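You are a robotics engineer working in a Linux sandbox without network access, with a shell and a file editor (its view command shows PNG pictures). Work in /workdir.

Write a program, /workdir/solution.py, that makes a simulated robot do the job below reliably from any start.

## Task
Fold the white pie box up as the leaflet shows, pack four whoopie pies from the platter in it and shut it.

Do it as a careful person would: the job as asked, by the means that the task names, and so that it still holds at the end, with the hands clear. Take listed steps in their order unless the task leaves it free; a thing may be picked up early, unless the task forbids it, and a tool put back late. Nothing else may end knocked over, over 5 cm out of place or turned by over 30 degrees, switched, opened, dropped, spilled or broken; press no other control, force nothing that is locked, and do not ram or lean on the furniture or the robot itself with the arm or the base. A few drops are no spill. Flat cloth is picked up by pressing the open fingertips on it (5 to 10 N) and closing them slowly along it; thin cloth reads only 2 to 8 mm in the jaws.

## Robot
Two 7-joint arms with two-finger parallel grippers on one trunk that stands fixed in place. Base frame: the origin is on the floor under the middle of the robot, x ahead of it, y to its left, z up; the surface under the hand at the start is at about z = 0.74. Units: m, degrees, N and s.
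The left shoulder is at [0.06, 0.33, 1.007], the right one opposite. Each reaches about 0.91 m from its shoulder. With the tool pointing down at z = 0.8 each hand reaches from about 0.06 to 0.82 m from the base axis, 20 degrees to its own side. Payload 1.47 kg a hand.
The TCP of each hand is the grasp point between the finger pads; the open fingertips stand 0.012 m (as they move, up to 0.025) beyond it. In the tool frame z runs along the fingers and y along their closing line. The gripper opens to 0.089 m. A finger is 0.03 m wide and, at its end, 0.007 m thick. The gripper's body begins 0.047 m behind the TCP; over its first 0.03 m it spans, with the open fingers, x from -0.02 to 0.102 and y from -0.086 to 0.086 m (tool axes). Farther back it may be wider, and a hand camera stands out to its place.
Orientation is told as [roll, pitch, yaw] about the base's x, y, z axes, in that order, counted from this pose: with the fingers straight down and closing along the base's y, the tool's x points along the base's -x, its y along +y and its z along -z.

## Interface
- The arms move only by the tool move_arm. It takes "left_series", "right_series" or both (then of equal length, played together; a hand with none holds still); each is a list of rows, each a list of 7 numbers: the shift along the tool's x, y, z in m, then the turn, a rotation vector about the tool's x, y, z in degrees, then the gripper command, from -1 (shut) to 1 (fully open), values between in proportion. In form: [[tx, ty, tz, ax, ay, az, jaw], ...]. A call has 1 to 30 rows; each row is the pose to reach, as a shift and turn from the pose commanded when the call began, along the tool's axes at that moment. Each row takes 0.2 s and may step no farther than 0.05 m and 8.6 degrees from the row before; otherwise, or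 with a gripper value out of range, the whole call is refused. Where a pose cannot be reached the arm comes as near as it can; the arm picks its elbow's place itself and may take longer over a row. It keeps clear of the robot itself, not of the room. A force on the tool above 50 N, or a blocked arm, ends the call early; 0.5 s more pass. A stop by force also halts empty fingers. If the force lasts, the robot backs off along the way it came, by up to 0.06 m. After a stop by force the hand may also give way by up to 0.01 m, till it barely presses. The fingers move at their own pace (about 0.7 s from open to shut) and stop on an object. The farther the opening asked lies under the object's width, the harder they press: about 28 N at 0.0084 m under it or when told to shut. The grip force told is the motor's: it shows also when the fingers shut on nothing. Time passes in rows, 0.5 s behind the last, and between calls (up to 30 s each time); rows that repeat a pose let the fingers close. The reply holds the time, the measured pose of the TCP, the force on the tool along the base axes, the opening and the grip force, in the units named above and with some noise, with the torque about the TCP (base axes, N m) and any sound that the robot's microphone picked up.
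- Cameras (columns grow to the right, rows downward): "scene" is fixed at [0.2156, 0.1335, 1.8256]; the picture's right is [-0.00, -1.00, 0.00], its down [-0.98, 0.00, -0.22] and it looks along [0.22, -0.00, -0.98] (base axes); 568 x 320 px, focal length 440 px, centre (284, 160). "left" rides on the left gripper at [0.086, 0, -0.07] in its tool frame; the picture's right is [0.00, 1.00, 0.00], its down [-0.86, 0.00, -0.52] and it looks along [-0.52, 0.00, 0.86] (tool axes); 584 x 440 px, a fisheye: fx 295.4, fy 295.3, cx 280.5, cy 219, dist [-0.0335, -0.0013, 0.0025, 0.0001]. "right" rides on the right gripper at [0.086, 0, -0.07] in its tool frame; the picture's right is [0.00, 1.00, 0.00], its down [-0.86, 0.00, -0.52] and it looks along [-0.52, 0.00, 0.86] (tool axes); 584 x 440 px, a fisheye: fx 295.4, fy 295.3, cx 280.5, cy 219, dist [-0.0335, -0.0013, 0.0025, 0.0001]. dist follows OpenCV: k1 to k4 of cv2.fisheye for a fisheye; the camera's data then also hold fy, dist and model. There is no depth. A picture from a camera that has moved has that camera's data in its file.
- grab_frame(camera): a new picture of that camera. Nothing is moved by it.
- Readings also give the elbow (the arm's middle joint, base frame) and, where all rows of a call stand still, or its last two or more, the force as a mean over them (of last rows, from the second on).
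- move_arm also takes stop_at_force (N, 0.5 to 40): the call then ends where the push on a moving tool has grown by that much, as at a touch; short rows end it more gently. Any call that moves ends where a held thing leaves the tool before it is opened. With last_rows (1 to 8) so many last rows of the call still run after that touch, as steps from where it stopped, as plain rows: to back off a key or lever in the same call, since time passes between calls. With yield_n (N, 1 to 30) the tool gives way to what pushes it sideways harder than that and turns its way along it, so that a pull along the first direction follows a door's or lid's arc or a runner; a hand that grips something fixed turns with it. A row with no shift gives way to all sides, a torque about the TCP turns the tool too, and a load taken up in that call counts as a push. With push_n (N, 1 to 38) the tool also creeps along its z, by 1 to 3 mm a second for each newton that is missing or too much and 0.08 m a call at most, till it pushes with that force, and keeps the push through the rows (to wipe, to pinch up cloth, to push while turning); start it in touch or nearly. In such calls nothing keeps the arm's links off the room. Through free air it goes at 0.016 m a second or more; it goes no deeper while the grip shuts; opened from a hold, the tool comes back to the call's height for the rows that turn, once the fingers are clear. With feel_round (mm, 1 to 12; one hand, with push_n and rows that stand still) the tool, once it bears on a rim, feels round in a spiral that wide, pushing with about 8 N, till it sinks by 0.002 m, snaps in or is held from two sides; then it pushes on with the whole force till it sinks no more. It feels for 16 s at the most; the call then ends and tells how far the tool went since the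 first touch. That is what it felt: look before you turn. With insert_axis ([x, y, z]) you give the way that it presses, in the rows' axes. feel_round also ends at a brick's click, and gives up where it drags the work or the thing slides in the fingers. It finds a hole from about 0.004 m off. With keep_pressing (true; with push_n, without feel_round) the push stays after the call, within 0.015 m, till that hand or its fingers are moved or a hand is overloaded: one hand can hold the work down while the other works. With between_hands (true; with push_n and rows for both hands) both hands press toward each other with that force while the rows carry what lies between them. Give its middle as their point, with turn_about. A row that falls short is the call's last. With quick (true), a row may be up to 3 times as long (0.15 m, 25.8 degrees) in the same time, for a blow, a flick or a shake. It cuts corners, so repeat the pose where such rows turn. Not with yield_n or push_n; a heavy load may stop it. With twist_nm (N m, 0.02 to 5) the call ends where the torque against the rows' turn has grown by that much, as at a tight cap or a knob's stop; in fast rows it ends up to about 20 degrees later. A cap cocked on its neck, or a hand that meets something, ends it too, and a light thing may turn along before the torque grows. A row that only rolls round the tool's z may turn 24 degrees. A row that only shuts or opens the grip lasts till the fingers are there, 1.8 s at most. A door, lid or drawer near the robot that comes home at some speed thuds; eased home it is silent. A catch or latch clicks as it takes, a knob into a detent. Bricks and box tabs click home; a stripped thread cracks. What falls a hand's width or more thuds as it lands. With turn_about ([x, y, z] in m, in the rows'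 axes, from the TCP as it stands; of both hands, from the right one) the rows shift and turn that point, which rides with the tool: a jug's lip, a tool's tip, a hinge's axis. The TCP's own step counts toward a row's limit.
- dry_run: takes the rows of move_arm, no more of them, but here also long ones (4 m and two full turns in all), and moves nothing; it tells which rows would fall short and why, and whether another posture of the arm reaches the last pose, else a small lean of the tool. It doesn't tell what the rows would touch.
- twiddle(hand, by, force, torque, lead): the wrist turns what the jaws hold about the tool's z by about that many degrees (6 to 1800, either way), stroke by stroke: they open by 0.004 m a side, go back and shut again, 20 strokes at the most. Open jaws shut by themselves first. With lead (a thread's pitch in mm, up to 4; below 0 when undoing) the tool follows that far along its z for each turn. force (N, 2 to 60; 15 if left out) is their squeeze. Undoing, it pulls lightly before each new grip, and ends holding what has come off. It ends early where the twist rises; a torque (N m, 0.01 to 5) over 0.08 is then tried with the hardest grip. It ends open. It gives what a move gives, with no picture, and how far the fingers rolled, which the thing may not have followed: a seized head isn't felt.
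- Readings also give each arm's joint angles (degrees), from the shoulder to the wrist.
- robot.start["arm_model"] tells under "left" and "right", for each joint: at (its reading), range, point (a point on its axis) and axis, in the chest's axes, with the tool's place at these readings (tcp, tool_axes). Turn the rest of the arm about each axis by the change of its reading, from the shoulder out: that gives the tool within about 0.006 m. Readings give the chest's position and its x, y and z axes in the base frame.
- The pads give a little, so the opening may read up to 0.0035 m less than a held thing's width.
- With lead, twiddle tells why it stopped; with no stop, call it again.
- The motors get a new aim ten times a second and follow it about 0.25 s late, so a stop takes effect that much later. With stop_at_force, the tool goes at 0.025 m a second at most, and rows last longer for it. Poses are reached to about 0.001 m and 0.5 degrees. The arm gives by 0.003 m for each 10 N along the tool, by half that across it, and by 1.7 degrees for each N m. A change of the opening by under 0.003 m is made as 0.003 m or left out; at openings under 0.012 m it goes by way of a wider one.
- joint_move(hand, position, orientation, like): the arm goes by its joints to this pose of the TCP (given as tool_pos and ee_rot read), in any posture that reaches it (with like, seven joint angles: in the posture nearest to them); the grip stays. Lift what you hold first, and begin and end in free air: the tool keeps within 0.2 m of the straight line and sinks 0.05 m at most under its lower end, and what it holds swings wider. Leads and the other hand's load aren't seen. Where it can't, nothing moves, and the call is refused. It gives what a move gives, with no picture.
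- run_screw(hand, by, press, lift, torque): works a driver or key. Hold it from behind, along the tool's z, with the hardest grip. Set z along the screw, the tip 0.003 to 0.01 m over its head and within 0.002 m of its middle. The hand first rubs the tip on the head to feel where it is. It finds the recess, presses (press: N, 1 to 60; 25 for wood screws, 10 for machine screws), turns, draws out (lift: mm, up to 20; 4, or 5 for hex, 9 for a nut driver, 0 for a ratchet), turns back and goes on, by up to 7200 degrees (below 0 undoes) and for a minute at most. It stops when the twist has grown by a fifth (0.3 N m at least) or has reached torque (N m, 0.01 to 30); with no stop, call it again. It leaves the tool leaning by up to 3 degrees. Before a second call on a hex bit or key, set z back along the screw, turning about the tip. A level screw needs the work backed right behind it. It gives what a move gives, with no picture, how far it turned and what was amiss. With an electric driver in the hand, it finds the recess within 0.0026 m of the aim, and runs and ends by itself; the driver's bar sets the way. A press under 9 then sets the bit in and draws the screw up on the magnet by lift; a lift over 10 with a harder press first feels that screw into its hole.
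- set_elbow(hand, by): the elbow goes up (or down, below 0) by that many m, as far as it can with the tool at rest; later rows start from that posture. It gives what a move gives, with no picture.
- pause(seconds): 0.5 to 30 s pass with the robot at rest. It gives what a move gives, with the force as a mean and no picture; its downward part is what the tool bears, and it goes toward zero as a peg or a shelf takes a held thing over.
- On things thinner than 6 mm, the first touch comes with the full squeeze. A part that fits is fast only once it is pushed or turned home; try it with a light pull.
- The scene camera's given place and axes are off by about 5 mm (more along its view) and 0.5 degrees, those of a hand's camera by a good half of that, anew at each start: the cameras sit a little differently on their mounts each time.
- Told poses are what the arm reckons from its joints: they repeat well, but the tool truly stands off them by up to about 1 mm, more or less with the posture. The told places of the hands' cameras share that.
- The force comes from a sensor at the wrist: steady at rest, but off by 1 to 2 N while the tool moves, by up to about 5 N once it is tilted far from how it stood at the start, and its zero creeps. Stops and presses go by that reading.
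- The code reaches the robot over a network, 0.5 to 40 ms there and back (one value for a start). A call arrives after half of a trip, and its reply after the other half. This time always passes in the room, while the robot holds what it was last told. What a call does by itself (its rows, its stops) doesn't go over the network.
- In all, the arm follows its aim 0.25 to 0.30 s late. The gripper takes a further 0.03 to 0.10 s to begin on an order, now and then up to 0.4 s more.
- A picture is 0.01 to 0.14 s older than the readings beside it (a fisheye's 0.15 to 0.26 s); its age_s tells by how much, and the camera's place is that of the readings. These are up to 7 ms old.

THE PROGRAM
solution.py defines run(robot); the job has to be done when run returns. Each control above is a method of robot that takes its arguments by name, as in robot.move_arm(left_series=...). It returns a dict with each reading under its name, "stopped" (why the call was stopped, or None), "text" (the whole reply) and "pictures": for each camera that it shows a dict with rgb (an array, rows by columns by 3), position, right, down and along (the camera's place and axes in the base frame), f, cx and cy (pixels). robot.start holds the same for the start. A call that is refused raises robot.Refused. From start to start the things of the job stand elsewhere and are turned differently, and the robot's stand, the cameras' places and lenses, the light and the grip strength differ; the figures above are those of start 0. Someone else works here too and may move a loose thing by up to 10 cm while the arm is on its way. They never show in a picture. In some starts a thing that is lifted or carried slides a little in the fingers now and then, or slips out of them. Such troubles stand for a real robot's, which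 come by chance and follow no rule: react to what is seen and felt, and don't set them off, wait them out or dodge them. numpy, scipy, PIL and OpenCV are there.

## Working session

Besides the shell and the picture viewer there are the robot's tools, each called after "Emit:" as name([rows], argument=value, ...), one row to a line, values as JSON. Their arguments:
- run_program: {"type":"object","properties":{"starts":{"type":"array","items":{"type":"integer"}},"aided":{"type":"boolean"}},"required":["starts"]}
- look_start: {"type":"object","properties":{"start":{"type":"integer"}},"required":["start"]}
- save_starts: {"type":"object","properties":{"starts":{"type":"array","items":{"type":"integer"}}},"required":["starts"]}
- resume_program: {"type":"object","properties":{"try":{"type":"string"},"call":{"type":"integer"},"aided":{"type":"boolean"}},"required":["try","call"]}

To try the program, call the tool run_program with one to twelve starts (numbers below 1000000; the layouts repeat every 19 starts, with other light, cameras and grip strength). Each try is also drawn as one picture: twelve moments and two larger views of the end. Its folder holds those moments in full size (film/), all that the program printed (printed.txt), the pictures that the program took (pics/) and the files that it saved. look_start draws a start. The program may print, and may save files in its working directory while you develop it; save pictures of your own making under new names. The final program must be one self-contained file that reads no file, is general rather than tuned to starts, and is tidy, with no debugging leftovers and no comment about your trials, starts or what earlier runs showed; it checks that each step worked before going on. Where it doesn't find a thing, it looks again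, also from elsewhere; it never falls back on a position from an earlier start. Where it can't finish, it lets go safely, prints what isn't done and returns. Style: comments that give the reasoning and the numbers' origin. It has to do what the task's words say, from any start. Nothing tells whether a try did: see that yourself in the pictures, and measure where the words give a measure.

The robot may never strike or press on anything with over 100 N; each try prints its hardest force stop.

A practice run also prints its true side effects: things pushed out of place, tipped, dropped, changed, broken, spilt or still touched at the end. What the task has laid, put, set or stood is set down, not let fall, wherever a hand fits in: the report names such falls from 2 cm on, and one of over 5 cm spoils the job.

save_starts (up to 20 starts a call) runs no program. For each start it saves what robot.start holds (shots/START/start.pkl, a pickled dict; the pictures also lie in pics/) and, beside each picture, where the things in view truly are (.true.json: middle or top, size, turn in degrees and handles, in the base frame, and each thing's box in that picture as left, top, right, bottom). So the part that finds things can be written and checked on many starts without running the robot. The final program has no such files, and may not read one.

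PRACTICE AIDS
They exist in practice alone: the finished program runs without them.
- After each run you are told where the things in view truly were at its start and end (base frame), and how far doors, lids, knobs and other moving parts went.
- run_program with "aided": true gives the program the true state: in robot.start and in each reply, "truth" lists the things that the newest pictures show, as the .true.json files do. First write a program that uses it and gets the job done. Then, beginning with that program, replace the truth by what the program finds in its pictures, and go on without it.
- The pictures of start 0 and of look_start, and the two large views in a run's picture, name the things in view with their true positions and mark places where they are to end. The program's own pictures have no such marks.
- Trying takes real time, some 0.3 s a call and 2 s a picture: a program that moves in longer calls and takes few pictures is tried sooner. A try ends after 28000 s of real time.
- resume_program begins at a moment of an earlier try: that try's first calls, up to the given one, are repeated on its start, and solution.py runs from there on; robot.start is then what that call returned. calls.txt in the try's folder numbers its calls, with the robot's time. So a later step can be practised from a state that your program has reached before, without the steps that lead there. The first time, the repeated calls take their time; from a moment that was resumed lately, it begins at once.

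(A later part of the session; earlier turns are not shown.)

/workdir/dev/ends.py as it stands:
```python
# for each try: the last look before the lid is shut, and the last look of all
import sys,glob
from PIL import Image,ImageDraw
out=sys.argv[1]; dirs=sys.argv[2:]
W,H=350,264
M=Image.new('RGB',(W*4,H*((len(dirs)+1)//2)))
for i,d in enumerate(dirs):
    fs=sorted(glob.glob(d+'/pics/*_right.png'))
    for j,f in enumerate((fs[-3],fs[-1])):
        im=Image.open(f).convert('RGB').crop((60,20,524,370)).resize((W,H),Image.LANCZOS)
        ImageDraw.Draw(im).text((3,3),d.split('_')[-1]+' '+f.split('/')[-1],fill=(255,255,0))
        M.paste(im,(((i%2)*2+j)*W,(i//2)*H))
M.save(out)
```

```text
truly, at the end (base frame, m): white pie box middle [0.421, 0.13, 0.741], turned -1.0 degrees; white pie box inside top [0.421, 0.132, 0.743], turned -1.0 degrees; white pie box wall top middle [0.42, 0.037, 0.793], turned to 88.0 degrees (shut 90.0, open 0.0); white pie box lid middle [0.421, 0.137, 0.792], turned to 92.5 degrees (shut 90.0, open 0.0); white pie box lid flap middle [0.42, 0.045, 0.771], turned to 87.2 degrees (shut 90.0, open 0.0); white pie box inner wall middle [0.42, 0.041, 0.768], turned to 91.2 degrees (shut 90.0, open 0.0); white pie box front wall middle [0.42, 0.033, 0.767], turned to 89.4 degrees (shut 90.0, open 0.0); white pie box left front ear middle [0.357, 0.038, 0.767], turned to 89.6 degrees (shut 90.0, open 0.0); white pie box back wall middle [0.422, 0.228, 0.767], turned to 87.5 degrees (shut 90.0, open 0.0); white pie box left back ear middle [0.359, 0.225, 0.767], turned to 89.5 degrees (shut 90.0, open 0.0); white pie box right lid wing middle [0.507, 0.133, 0.772], turned to 91.9 degrees (shut 90.0, open 0.0); white pie box left lid wing middle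 [0.335, 0.135, 0.772], turned to 92.0 degrees (shut 90.0, open 0.0); white pie box right side middle [0.513, 0.129, 0.767], turned to 89.3 degrees (shut 90.0, open 0.0); white pie box left side middle [0.329, 0.131, 0.767], turned to 89.3 degrees (shut 90.0, open 0.0); platter middle [0.537, -0.167, 0.746], turned 32.0 degrees; leaflet middle [0.745, 0.223, 0.873], turned -92.0 degrees
truly, parts that move: white pie box left front ear turns from 90 (shut) to 0 (open) degrees: -0 at the start, -16.5 to 144.7 on the way, 89.6 at the end; white pie box front wall turns from 90 (shut) to 0 (open) degrees: -0 at the start, -0 to 90.7 on the way, 89.4 at the end; white pie box wall top turns from 90 (shut) to 0 (open) degrees: -0 at the start, -0 to 97.7 on the way, 88 at the end; white pie box inner wall turns from 90 (shut) to 0 (open) degrees: 0 at the start, 0 to 109 on the way, 91.2 at the end; white pie box left side turns from 90 (shut) to 0 (open) degrees: 0 at the start, 0 to 142.2 on the way, 89.3 at the end; white pie box right front ear turns from 90 (shut) to 0 (open) degrees: -0 at the start, -16 to 144.7 on the way, 89.6 at the end; white pie box right side turns from 90 (shut) to 0 (open) degrees: 0 at the start, 0 to 142 on the way, 89.3 at the end; white pie box left back ear turns from 90 (shut) to 0 (open) degrees: 0 at the start, -16.4 to 148.5 on the way, 89.5 at the end
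The box is folded, holds four pies and is shut.

start 77: the program ran to its end; ended at 688 s after 420 calls; force stops 0; side effects: none; picture: runs/069_start77/film.png
truly, at the start (base frame, m): white pie box middle [0.485, 0.202, 0.741], turned 11.0 degrees; whoopie pie middle [0.522, -0.111, 0.766], turned -160.0 degrees; white pie box inside top [0.485, 0.204, 0.743], turned 11.0 degrees; whoopie pie middle [0.559, -0.232, 0.766], turned 60.0 degrees; whoopie pie middle [0.479, -0.186, 0.766], turned -90.0 degrees; whoopie pie middle [0.602, -0.157, 0.766], turned 130.0 degrees; platter middle [0.541, -0.171, 0.746], turned 60.0 degrees; white pie box left side middle [0.37, 0.181, 0.741], turned to 0.0 degrees (shut 90.0, open 0.0); white pie box left back ear middle [0.347, 0.3, 0.741], turned to 0.0 degrees (shut 90.0, open 0.0); white pie box back wall middle [0.462, 0.322, 0.741], turned to -0.0 degrees (shut 90.0, open 0.0); white pie box left front ear middle [0.392, 0.06, 0.741], turned to -0.0 degrees (shut 90.0, open 0.0); white pie box front wall middle [0.507, 0.082, 0.741], turned to -0.0 degrees (shut 90.0, open 0.0); white pie box wall top middle [0.513, 0.054, 0.741], turned to -0.0 degrees (shut 90.0, open 0.0); white pie box right side middle [0.6, 0.224, 0.741], turned to 0.0 degrees (shut 90.0, open 0.0); white pie box inner wall middle [0.518, 0.026, 0.741], turned to 0.0 degrees (shut 90.0, open 0.0); white pie box right back ear middle [0.577, 0.344, 0.741], turned to 0.0 degrees (shut 90.0, open 0.0)
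truly, at the end (base frame, m): white pie box middle [0.425, 0.123, 0.741], turned 0.0 degrees; white pie box inside top [0.425, 0.125, 0.743], turned 0.0 degrees; white pie box wall top middle [0.425, 0.03, 0.793], turned to 83.4 degrees (shut 90.0, open 0.0); white pie box lid middle [0.425, 0.13, 0.791], turned to 93.1 degrees (shut 90.0, open 0.0); white pie box lid flap middle [0.425, 0.038, 0.769], turned to 86.7 degrees (shut 90.0, open 0.0); white pie box inner wall middle [0.425, 0.033, 0.768], turned to 95.7 degrees (shut 90.0, open 0.0); white pie box front wall middle [0.425, 0.026, 0.767], turned to 89.5 degrees (shut 90.0, open 0.0); white pie box left front ear middle [0.362, 0.03, 0.767], turned to 89.6 degrees (shut 90.0, open 0.0); white pie box back wall middle [0.425, 0.221, 0.767], turned to 87.6 degrees (shut 90.0, open 0.0); white pie box left back ear middle [0.362, 0.216, 0.767], turned to 89.6 degrees (shut 90.0, open 0.0); white pie box right lid wing middle [0.511, 0.127, 0.771], turned to 92.5 degrees (shut 90.0, open 0.0); white pie box left lid wing middle [0.339, 0.127, 0.771], turned to 91.9 degrees (shut 90.0, open 0.0); white pie box right side middle [0.517, 0.123, 0.767], turned to 89.4 degrees (shut 90.0, open 0.0); white pie box left side middle [0.333, 0.123, 0.767], turned to 89.4 degrees (shut 90.0, open 0.0); platter middle [0.541, -0.171, 0.746], turned 60.0 degrees; leaflet middle [0.744, 0.265, 0.873], turned -83.0 degrees
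truly, parts that move: white pie box left side turns from 90 (shut) to 0 (open) degrees: 0 at the start, 0 to 142.3 on the way, 89.4 at the end; white pie box left back ear turns from 90 (shut) to 0 (open) degrees: 0 at the start, -16.8 to 148.8 on the way, 89.6 at the end; white pie box back wall turns from 90 (shut) to 0 (open) degrees: -0 at the start, -0.2 to 90.5 on the way, 87.6 at the end; white pie box left front ear turns from 90 (shut) to 0 (open) degrees: -0 at the start, -16.8 to 146.5 on the way, 89.6 at the end; white pie box front wall turns from 90 (shut) to 0 (open) degrees: -0 at the start, -0 to 90.6 on the way, 89.5 at the end; white pie box wall top turns from 90 (shut) to 0 (open) degrees: -0 at the start, -0 to 97.3 on the way, 83.4 at the end; white pie box right side turns from 90 (shut) to 0 (open) degrees: 0 at the start, 0 to 141.9 on the way, 89.4 at the end; white pie box inner wall turns from 90 (shut) to 0 (open) degrees: 0 at the start, 0 to 109.3 on the way, 95.7 at the end
The box is folded, holds four pies and is shut.

start 78: the program ran to its end; ended at 682 s after 420 calls; force stops 0; side effects: none; picture: runs/069_start78/film.png
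truly, at the start (base frame, m): white pie box middle [0.391, 0.222, 0.741], turned 20.0 degrees; whoopie pie middle [0.46, -0.125, 0.766], turned -58.0 degrees; white pie box inside top [0.391, 0.224, 0.743], turned 20.0 degrees; whoopie pie middle [0.583, -0.15, 0.766], turned 82.0 degrees; whoopie pie middle [0.505, -0.198, 0.766], turned 12.0 degrees; whoopie pie middle [0.538, -0.077, 0.766], turned 152.0 degrees; leaflet middle [0.687, 0.251, 0.873], turned -88.0 degrees; white pie box right side middle [0.502, 0.262, 0.741], turned to 0.0 degrees (shut 90.0, open 0.0); white pie box right back ear middle [0.46, 0.376, 0.741], turned to 0.0 degrees (shut 90.0, open 0.0); white pie box right front ear middle [0.543, 0.147, 0.741], turned to -0.0 degrees (shut 90.0, open 0.0); platter middle [0.522, -0.137, 0.746], turned -58.0 degrees; white pie box back wall middle [0.35, 0.337, 0.741], turned to -0.0 degrees (shut 90.0, open 0.0); white pie box front wall middle [0.433, 0.107, 0.741], turned to -0.0 degrees (shut 90.0, open 0.0); white pie box wall top middle [0.442, 0.08, 0.741], turned to -0.0 degrees (shut 90.0, open 0.0); white pie box right lid wing middle [0.41, 0.487, 0.741], turned to 0.0 degrees (shut 90.0, open 0.0); white pie box inner wall middle [0.452, 0.053, 0.741], turned to 0.0 degrees (shut 90.0, open 0.0)
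truly, at the end (base frame, m): white pie box middle [0.402, 0.155, 0.741], turned 0.0 degrees; white pie box inside top [0.402, 0.156, 0.743], turned 0.0 degrees; white pie box wall top middle [0.402, 0.061, 0.793], turned to 84.5 degrees (shut 90.0, open 0.0); white pie box lid middle [0.402, 0.162, 0.792], turned to 93.0 degrees (shut 90.0, open 0.0); white pie box lid flap middle [0.402, 0.069, 0.77], turned to 86.8 degrees (shut 90.0, open 0.0); white pie box inner wall middle [0.402, 0.065, 0.768], turned to 94.6 degrees (shut 90.0, open 0.0); white pie box front wall middle [0.402, 0.058, 0.767], turned to 89.5 degrees (shut 90.0, open 0.0); white pie box left front ear middle [0.339, 0.062, 0.767], turned to 89.6 degrees (shut 90.0, open 0.0); white pie box back wall middle [0.402, 0.252, 0.767], turned to 87.6 degrees (shut 90.0, open 0.0); white pie box left back ear middle [0.339, 0.248, 0.767], turned to 89.6 degrees (shut 90.0, open 0.0); white pie box right lid wing middle [0.488, 0.158, 0.771], turned to 92.8 degrees (shut 90.0, open 0.0); white pie box left lid wing middle [0.316, 0.159, 0.771], turned to 92.1 degrees (shut 90.0, open 0.0); white pie box right side middle [0.494, 0.154, 0.767], turned to 89.3 degrees (shut 90.0, open 0.0); white pie box left side middle [0.31, 0.155, 0.767], turned to 89.3 degrees (shut 90.0, open 0.0); leaflet middle [0.687, 0.251, 0.873], turned -88.0 degrees; platter middle [0.52, -0.139, 0.746], turned -59.0 degrees
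truly, parts that move: white pie box right side turns from 90 (shut) to 0 (open) degrees: 0 at the start, 0 to 141.1 on the way, 89.3 at the end; white pie box right back ear turns from 90 (shut) to 0 (open) degrees: 0 at the start, -13.5 to 148.3 on the way, 89.6 at the end; white pie box right front ear turns from 90 (shut) to 0 (open) degrees: -0 at the start, -13.5 to 141.2 on the way, 89.6 at the end; white pie box back wall turns from 90 (shut) to 0 (open) degrees: -0 at the start, -0.1 to 90.5 on the way, 87.6 at the end; white pie box front wall turns from 90 (shut) to 0 (open) degrees: -0 at the start, -0 to 90.6 on the way, 89.5 at the end; white pie box wall top turns from 90 (shut) to 0 (open) degrees: -0 at the start, -0 to 96.6 on the way, 84.5 at the end; white pie box right lid wing turns from 90 (shut) to 0 (open) degrees: 0 at the start, 0 to 161.4 on the way, 92.8 at the end; white pie box inner wall turns from 90 (shut) to 0 (open) degrees: 0 at the start, 0 to 109.3 on the way, 94.6 at the end
The box is folded, holds four pies and is shut.

start 79: the program ran to its end; ended at 708 s after 419 calls; force stops 0; side effects: none; picture: runs/069_start79/film.png
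truly, at the start (base frame, m): white pie box middle [0.388, 0.124, 0.741], turned -21.0 degrees; whoopie pie middle [0.467, -0.284, 0.766], turned 63.0 degrees; white pie box inside top [0.389, 0.126, 0.743], turned -21.0 degrees; whoopie pie middle [0.345, -0.255, 0.766], turned -77.0 degrees; whoopie pie middle [0.417, -0.208, 0.766], turned -147.0 degrees; whoopie pie middle [0.396, -0.332, 0.766], turned -7.0 degrees; white pie box right side middle [0.498, 0.083, 0.741], turned to 0.0 degrees (shut 90.0, open 0.0); white pie box right back ear middle [0.541, 0.197, 0.741], turned to 0.0 degrees (shut 90.0, open 0.0); white pie box back wall middle [0.431, 0.239, 0.741], turned to -0.0 degrees (shut 90.0, open 0.0); white pie box right front ear middle [0.454, -0.032, 0.741], turned to -0.0 degrees (shut 90.0, open 0.0); white pie box front wall middle [0.345, 0.01, 0.741], turned to -0.0 degrees (shut 90.0, open 0.0); platter middle [0.406, -0.27, 0.746], turned -147.0 degrees; white pie box wall top middle [0.335, -0.017, 0.741], turned to -0.0 degrees (shut 90.0, open 0.0); white pie box left side middle [0.279, 0.165, 0.741], turned to 0.0 degrees (shut 90.0, open 0.0); white pie box inner wall middle [0.325, -0.044, 0.741], turned to 0.0 degrees (shut 90.0, open 0.0); white pie box left back ear middle [0.322, 0.279, 0.741], turned to 0.0 degrees (shut 90.0, open 0.0)
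truly, at the end (base frame, m): white pie box middle [0.425, 0.124, 0.741], turned 0.0 degrees; white pie box inside top [0.425, 0.125, 0.743], turned 0.0 degrees; white pie box wall top middle [0.424, 0.03, 0.793], turned to 85.3 degrees (shut 90.0, open 0.0); white pie box lid middle [0.425, 0.131, 0.792], turned to 92.6 degrees (shut 90.0, open 0.0); white pie box lid flap middle [0.424, 0.039, 0.771], turned to 87.1 degrees (shut 90.0, open 0.0); white pie box inner wall middle [0.424, 0.034, 0.768], turned to 93.8 degrees (shut 90.0, open 0.0); white pie box front wall middle [0.424, 0.027, 0.767], turned to 89.5 degrees (shut 90.0, open 0.0); white pie box left front ear middle [0.361, 0.031, 0.767], turned to 89.6 degrees (shut 90.0, open 0.0); white pie box back wall middle [0.425, 0.221, 0.767], turned to 87.5 degrees (shut 90.0, open 0.0); white pie box left back ear middle [0.362, 0.218, 0.767], turned to 89.6 degrees (shut 90.0, open 0.0); white pie box right lid wing middle [0.511, 0.127, 0.772], turned to 93.2 degrees (shut 90.0, open 0.0); white pie box left lid wing middle [0.338, 0.128, 0.772], turned to 91.7 degrees (shut 90.0, open 0.0); white pie box right side middle [0.517, 0.123, 0.767], turned to 89.3 degrees (shut 90.0, open 0.0); white pie box left side middle [0.333, 0.124, 0.767], turned to 89.3 degrees (shut 90.0, open 0.0); leaflet middle [0.768, 0.185, 0.873], turned -94.0 degrees; platter middle [0.406, -0.27, 0.746], turned -147.0 degrees
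truly, parts that move: white pie box right side turns from 90 (shut) to 0 (open) degrees: 0 at the start, 0 to 141.9 on the way, 89.3 at the end; white pie box right back ear turns from 90 (shut) to 0 (open) degrees: 0 at the start, -15.8 to 145.8 on the way, 89.6 at the end; white pie box back wall turns from 90 (shut) to 0 (open) degrees: -0 at the start, -0.1 to 90.5 on the way, 87.5 at the end; white pie box right front ear turns from 90 (shut) to 0 (open) degrees: -0 at the start, -15.8 to 144.5 on the way, 89.6 at the end; white pie box front wall turns from 90 (shut) to 0 (open) degrees: -0 at the start, -0 to 90.6 on the way, 89.5 at the end; white pie box wall top turns from 90 (shut) to 0 (open) degrees: -0 at the start, -0 to 97 on the way, 85.3 at the end; white pie box left side turns from 90 (shut) to 0 (open) degrees: 0 at the start, 0 to 141.5 on the way, 89.3 at the end; white pie box inner wall turns from 90 (shut) to 0 (open) degrees: 0 at the start, 0 to 109.2 on the way, 93.8 at the end
The box is folded, holds four pies and is shut.

start 80: the program ran to its end; ended at 706 s after 427 calls; force stops 0; side effects: none; picture: runs/069_start80/film.png
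truly, at the start (base frame, m): white pie box middle [0.506, 0.218, 0.741], turned 0.0 degrees; whoopie pie middle [0.553, -0.17, 0.766], turned 115.0 degrees; white pie box inside top [0.506, 0.219, 0.743], turned 0.0 degrees; whoopie pie middle [0.436, -0.216, 0.766], turned -25.0 degrees; whoopie pie middle [0.514, -0.253, 0.766], turned 45.0 degrees; whoopie pie middle [0.475, -0.133, 0.766], turned -175.0 degrees; white pie box left front ear middle [0.388, 0.096, 0.741], turned to -0.0 degrees (shut 90.0, open 0.0); white pie box left side middle [0.389, 0.219, 0.741], turned to 0.0 degrees (shut 90.0, open 0.0); white pie box front wall middle [0.505, 0.095, 0.741], turned to -0.0 degrees (shut 90.0, open 0.0); white pie box wall top middle [0.505, 0.066, 0.741], turned to -0.0 degrees (shut 90.0, open 0.0); white pie box inner wall middle [0.505, 0.038, 0.741], turned to 0.0 degrees (shut 90.0, open 0.0); platter middle [0.494, -0.193, 0.746], turned -25.0 degrees; white pie box left back ear middle [0.39, 0.34, 0.741], turned to 0.0 degrees (shut 90.0, open 0.0); white pie box right front ear middle [0.622, 0.094, 0.741], turned to -0.0 degrees (shut 90.0, open 0.0); white pie box right side middle [0.624, 0.217, 0.741], turned to 0.0 degrees (shut 90.0, open 0.0); white pie box back wall middle [0.507, 0.34, 0.741], turned to -0.0 degrees (shut 90.0, open 0.0)
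truly, at the end (base frame, m): white pie box middle [0.473, 0.125, 0.741], turned 0.0 degrees; white pie box inside top [0.473, 0.126, 0.743], turned 0.0 degrees; white pie box wall top middle [0.473, 0.031, 0.793], turned to 86.5 degrees (shut 90.0, open 0.0); white pie box lid middle [0.473, 0.132, 0.792], turned to 92.6 degrees (shut 90.0, open 0.0); white pie box lid flap middle [0.473, 0.039, 0.771], turned to 87.1 degrees (shut 90.0, open 0.0); white pie box inner wall middle [0.473, 0.035, 0.768], turned to 92.6 degrees (shut 90.0, open 0.0); white pie box front wall middle [0.473, 0.028, 0.767], turned to 89.4 degrees (shut 90.0, open 0.0); white pie box left front ear middle [0.411, 0.031, 0.767], turned to 89.6 degrees (shut 90.0, open 0.0); white pie box back wall middle [0.473, 0.222, 0.767], turned to 87.5 degrees (shut 90.0, open 0.0); white pie box left back ear middle [0.409, 0.218, 0.767], turned to 89.6 degrees (shut 90.0, open 0.0); white pie box right lid wing middle [0.559, 0.128, 0.772], turned to 93.7 degrees (shut 90.0, open 0.0); white pie box left lid wing middle [0.387, 0.128, 0.772], turned to 91.6 degrees (shut 90.0, open 0.0); white pie box right side middle [0.565, 0.125, 0.767], turned to 89.3 degrees (shut 90.0, open 0.0); white pie box left side middle [0.381, 0.124, 0.767], turned to 89.3 degrees (shut 90.0, open 0.0); platter middle [0.494, -0.193, 0.746], turned -25.0 degrees; leaflet middle [0.816, 0.265, 0.873], turned -82.0 degrees
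truly, parts that move: white pie box left front ear turns from 90 (shut) to 0 (open) degrees: -0 at the start, -15.7 to 147.7 on the way, 89.6 at the end; white pie box left side turns from 90 (shut) to 0 (open) degrees: 0 at the start, 0 to 141.9 on the way, 89.3 at the end; white pie box front wall turns from 90 (shut) to 0 (open) degrees: -0 at the start, -0 to 90.5 on the way, 89.4 at the end; white pie box wall top turns from 90 (shut) to 0 (open) degrees: -0 at the start, -0 to 97.6 on the way, 86.5 at the end; white pie box inner wall turns from 90 (shut) to 0 (open) degrees: 0 at the start, 0 to 109.7 on the way, 92.6 at the end; white pie box left back ear turns from 90 (shut) to 0 (open) degrees: 0 at the start, -15.7 to 150.6 on the way, 89.6 at the end; white pie box right front ear turns from 90 (shut) to 0 (open) degrees: -0 at the start, -16.5 to 144.3 on the way, 89.6 at the end; white pie box right side turns from 90 (shut) to 0 (open) degrees: 0 at the start, 0 to 142.2 on the way, 89.3 at the end
The box is folded, holds four pies and is shut.
```

```bash
cd /workdir && python dev/ends.py ends_069.png runs/069_start* && cat runs/069_start*/printed.txt | sort | uniq -c && cmp solution.py runs/069_start80/solution.py && echo "solution.py is the tested file" && awk 'length>120' solution.py | wc -l && grep -nE "open\(|truth|pickle|np\.load|imread|imwrite|\bstart [0-9]|trial|debug" solution.py; sed -n 1,40p solution.py
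```

```text
     10 The box is folded, holds four pies and is shut.
solution.py is the tested file
0
373:        trial = apply(state)
374:        return np.concatenate([part.misses(trial) for part in edges])
400:            trial, score = Box(*box.place[:2], yaw, box.folds), 0
402:                mask = view.silhouette(trial)
"""Fold the pie box, pack four whoopie pies in it and shut it.

A model of the blank, with an angle for each crease, is fitted to the hand cameras' pictures before
and after every step. All moves are laid out on that model, and a step that doesn't show as done
is repeated.

Lengths are in mm, angles in degrees and forces in N. In the box's own frame the origin lies on
the table under the middle of the base, v runs towards the lid and u across, away from the robot.
"""
import collections
import contextlib
import itertools
import re
from functools import partial

import cv2
import numpy as np
from scipy.spatial.transform import Rotation

L, R = 'left', 'right'
OTHER = {L: R, R: L}
TABLE = 740.0
UP = np.array([0.0, 0.0, 1.0])


class Trouble(Exception):
    """A step did not go as planned; the hands let go, look again and may retry."""


# ---------------------------------------------------------------------------------- geometry

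def vec(*values):
    return np.array(values, float)


def sind(angle):
    return np.sin(np.radians(angle))


def cosd(angle):
```

View /workdir/ends_069.png

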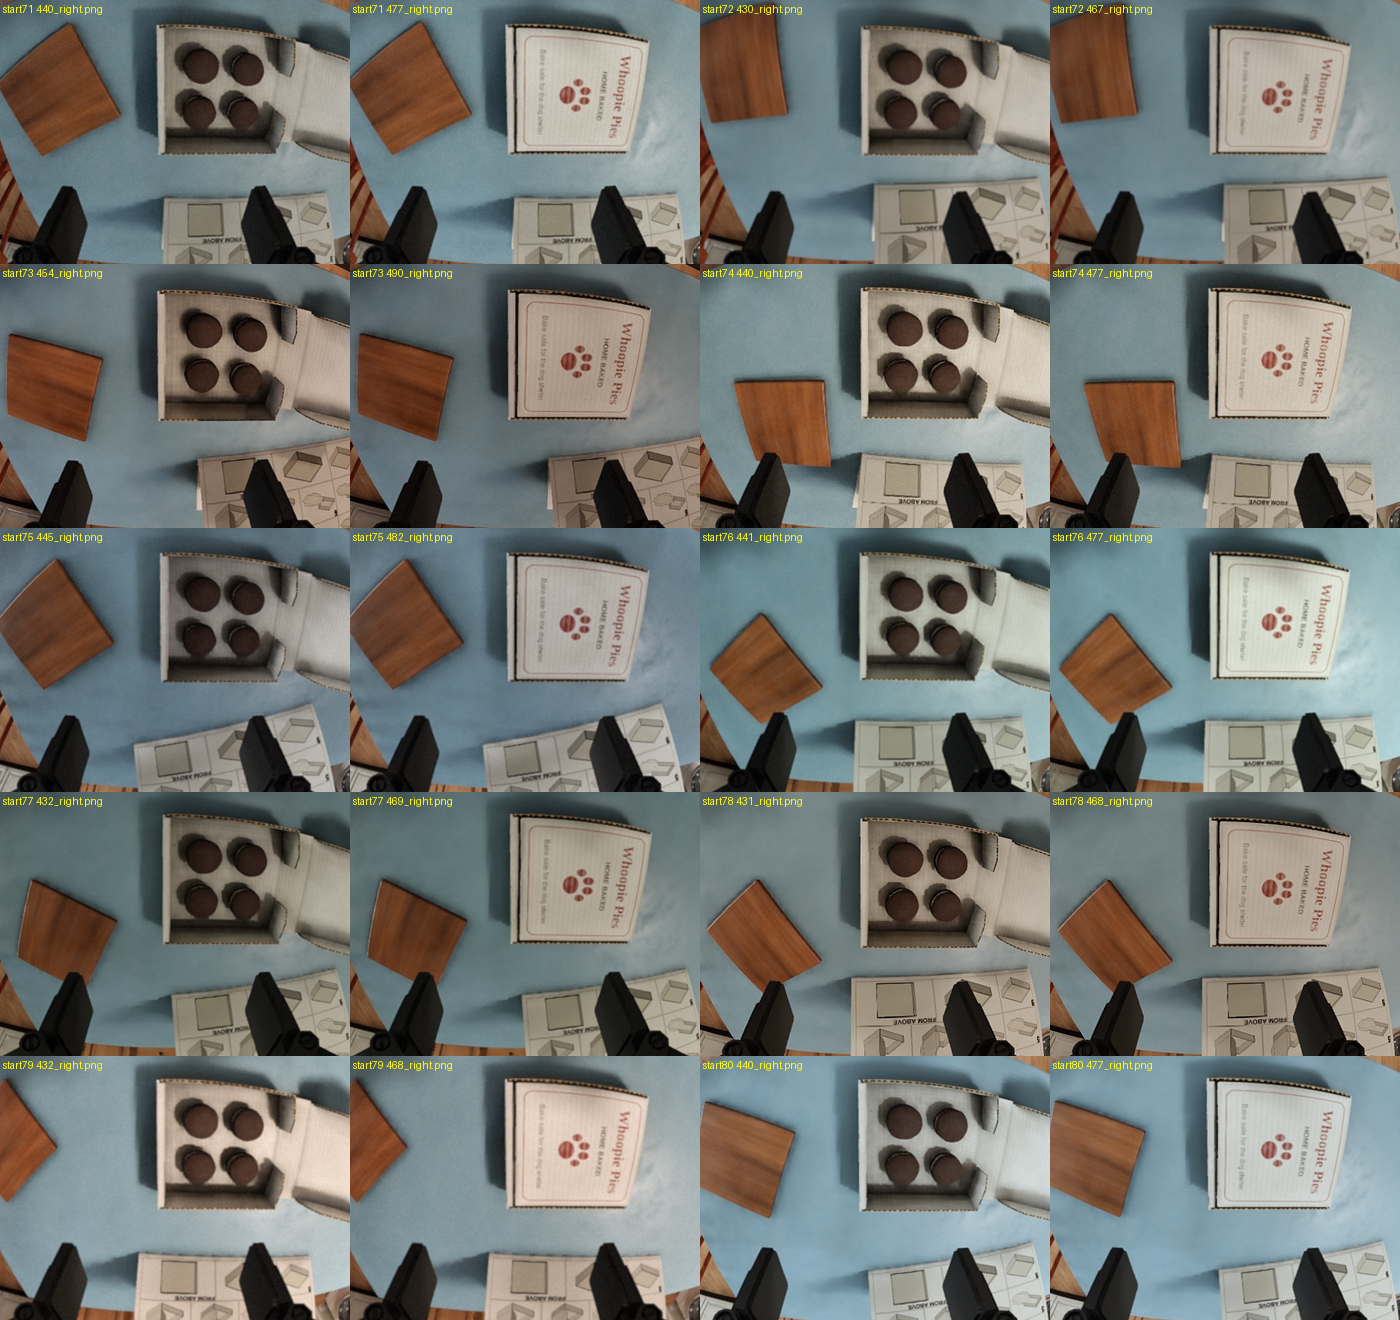

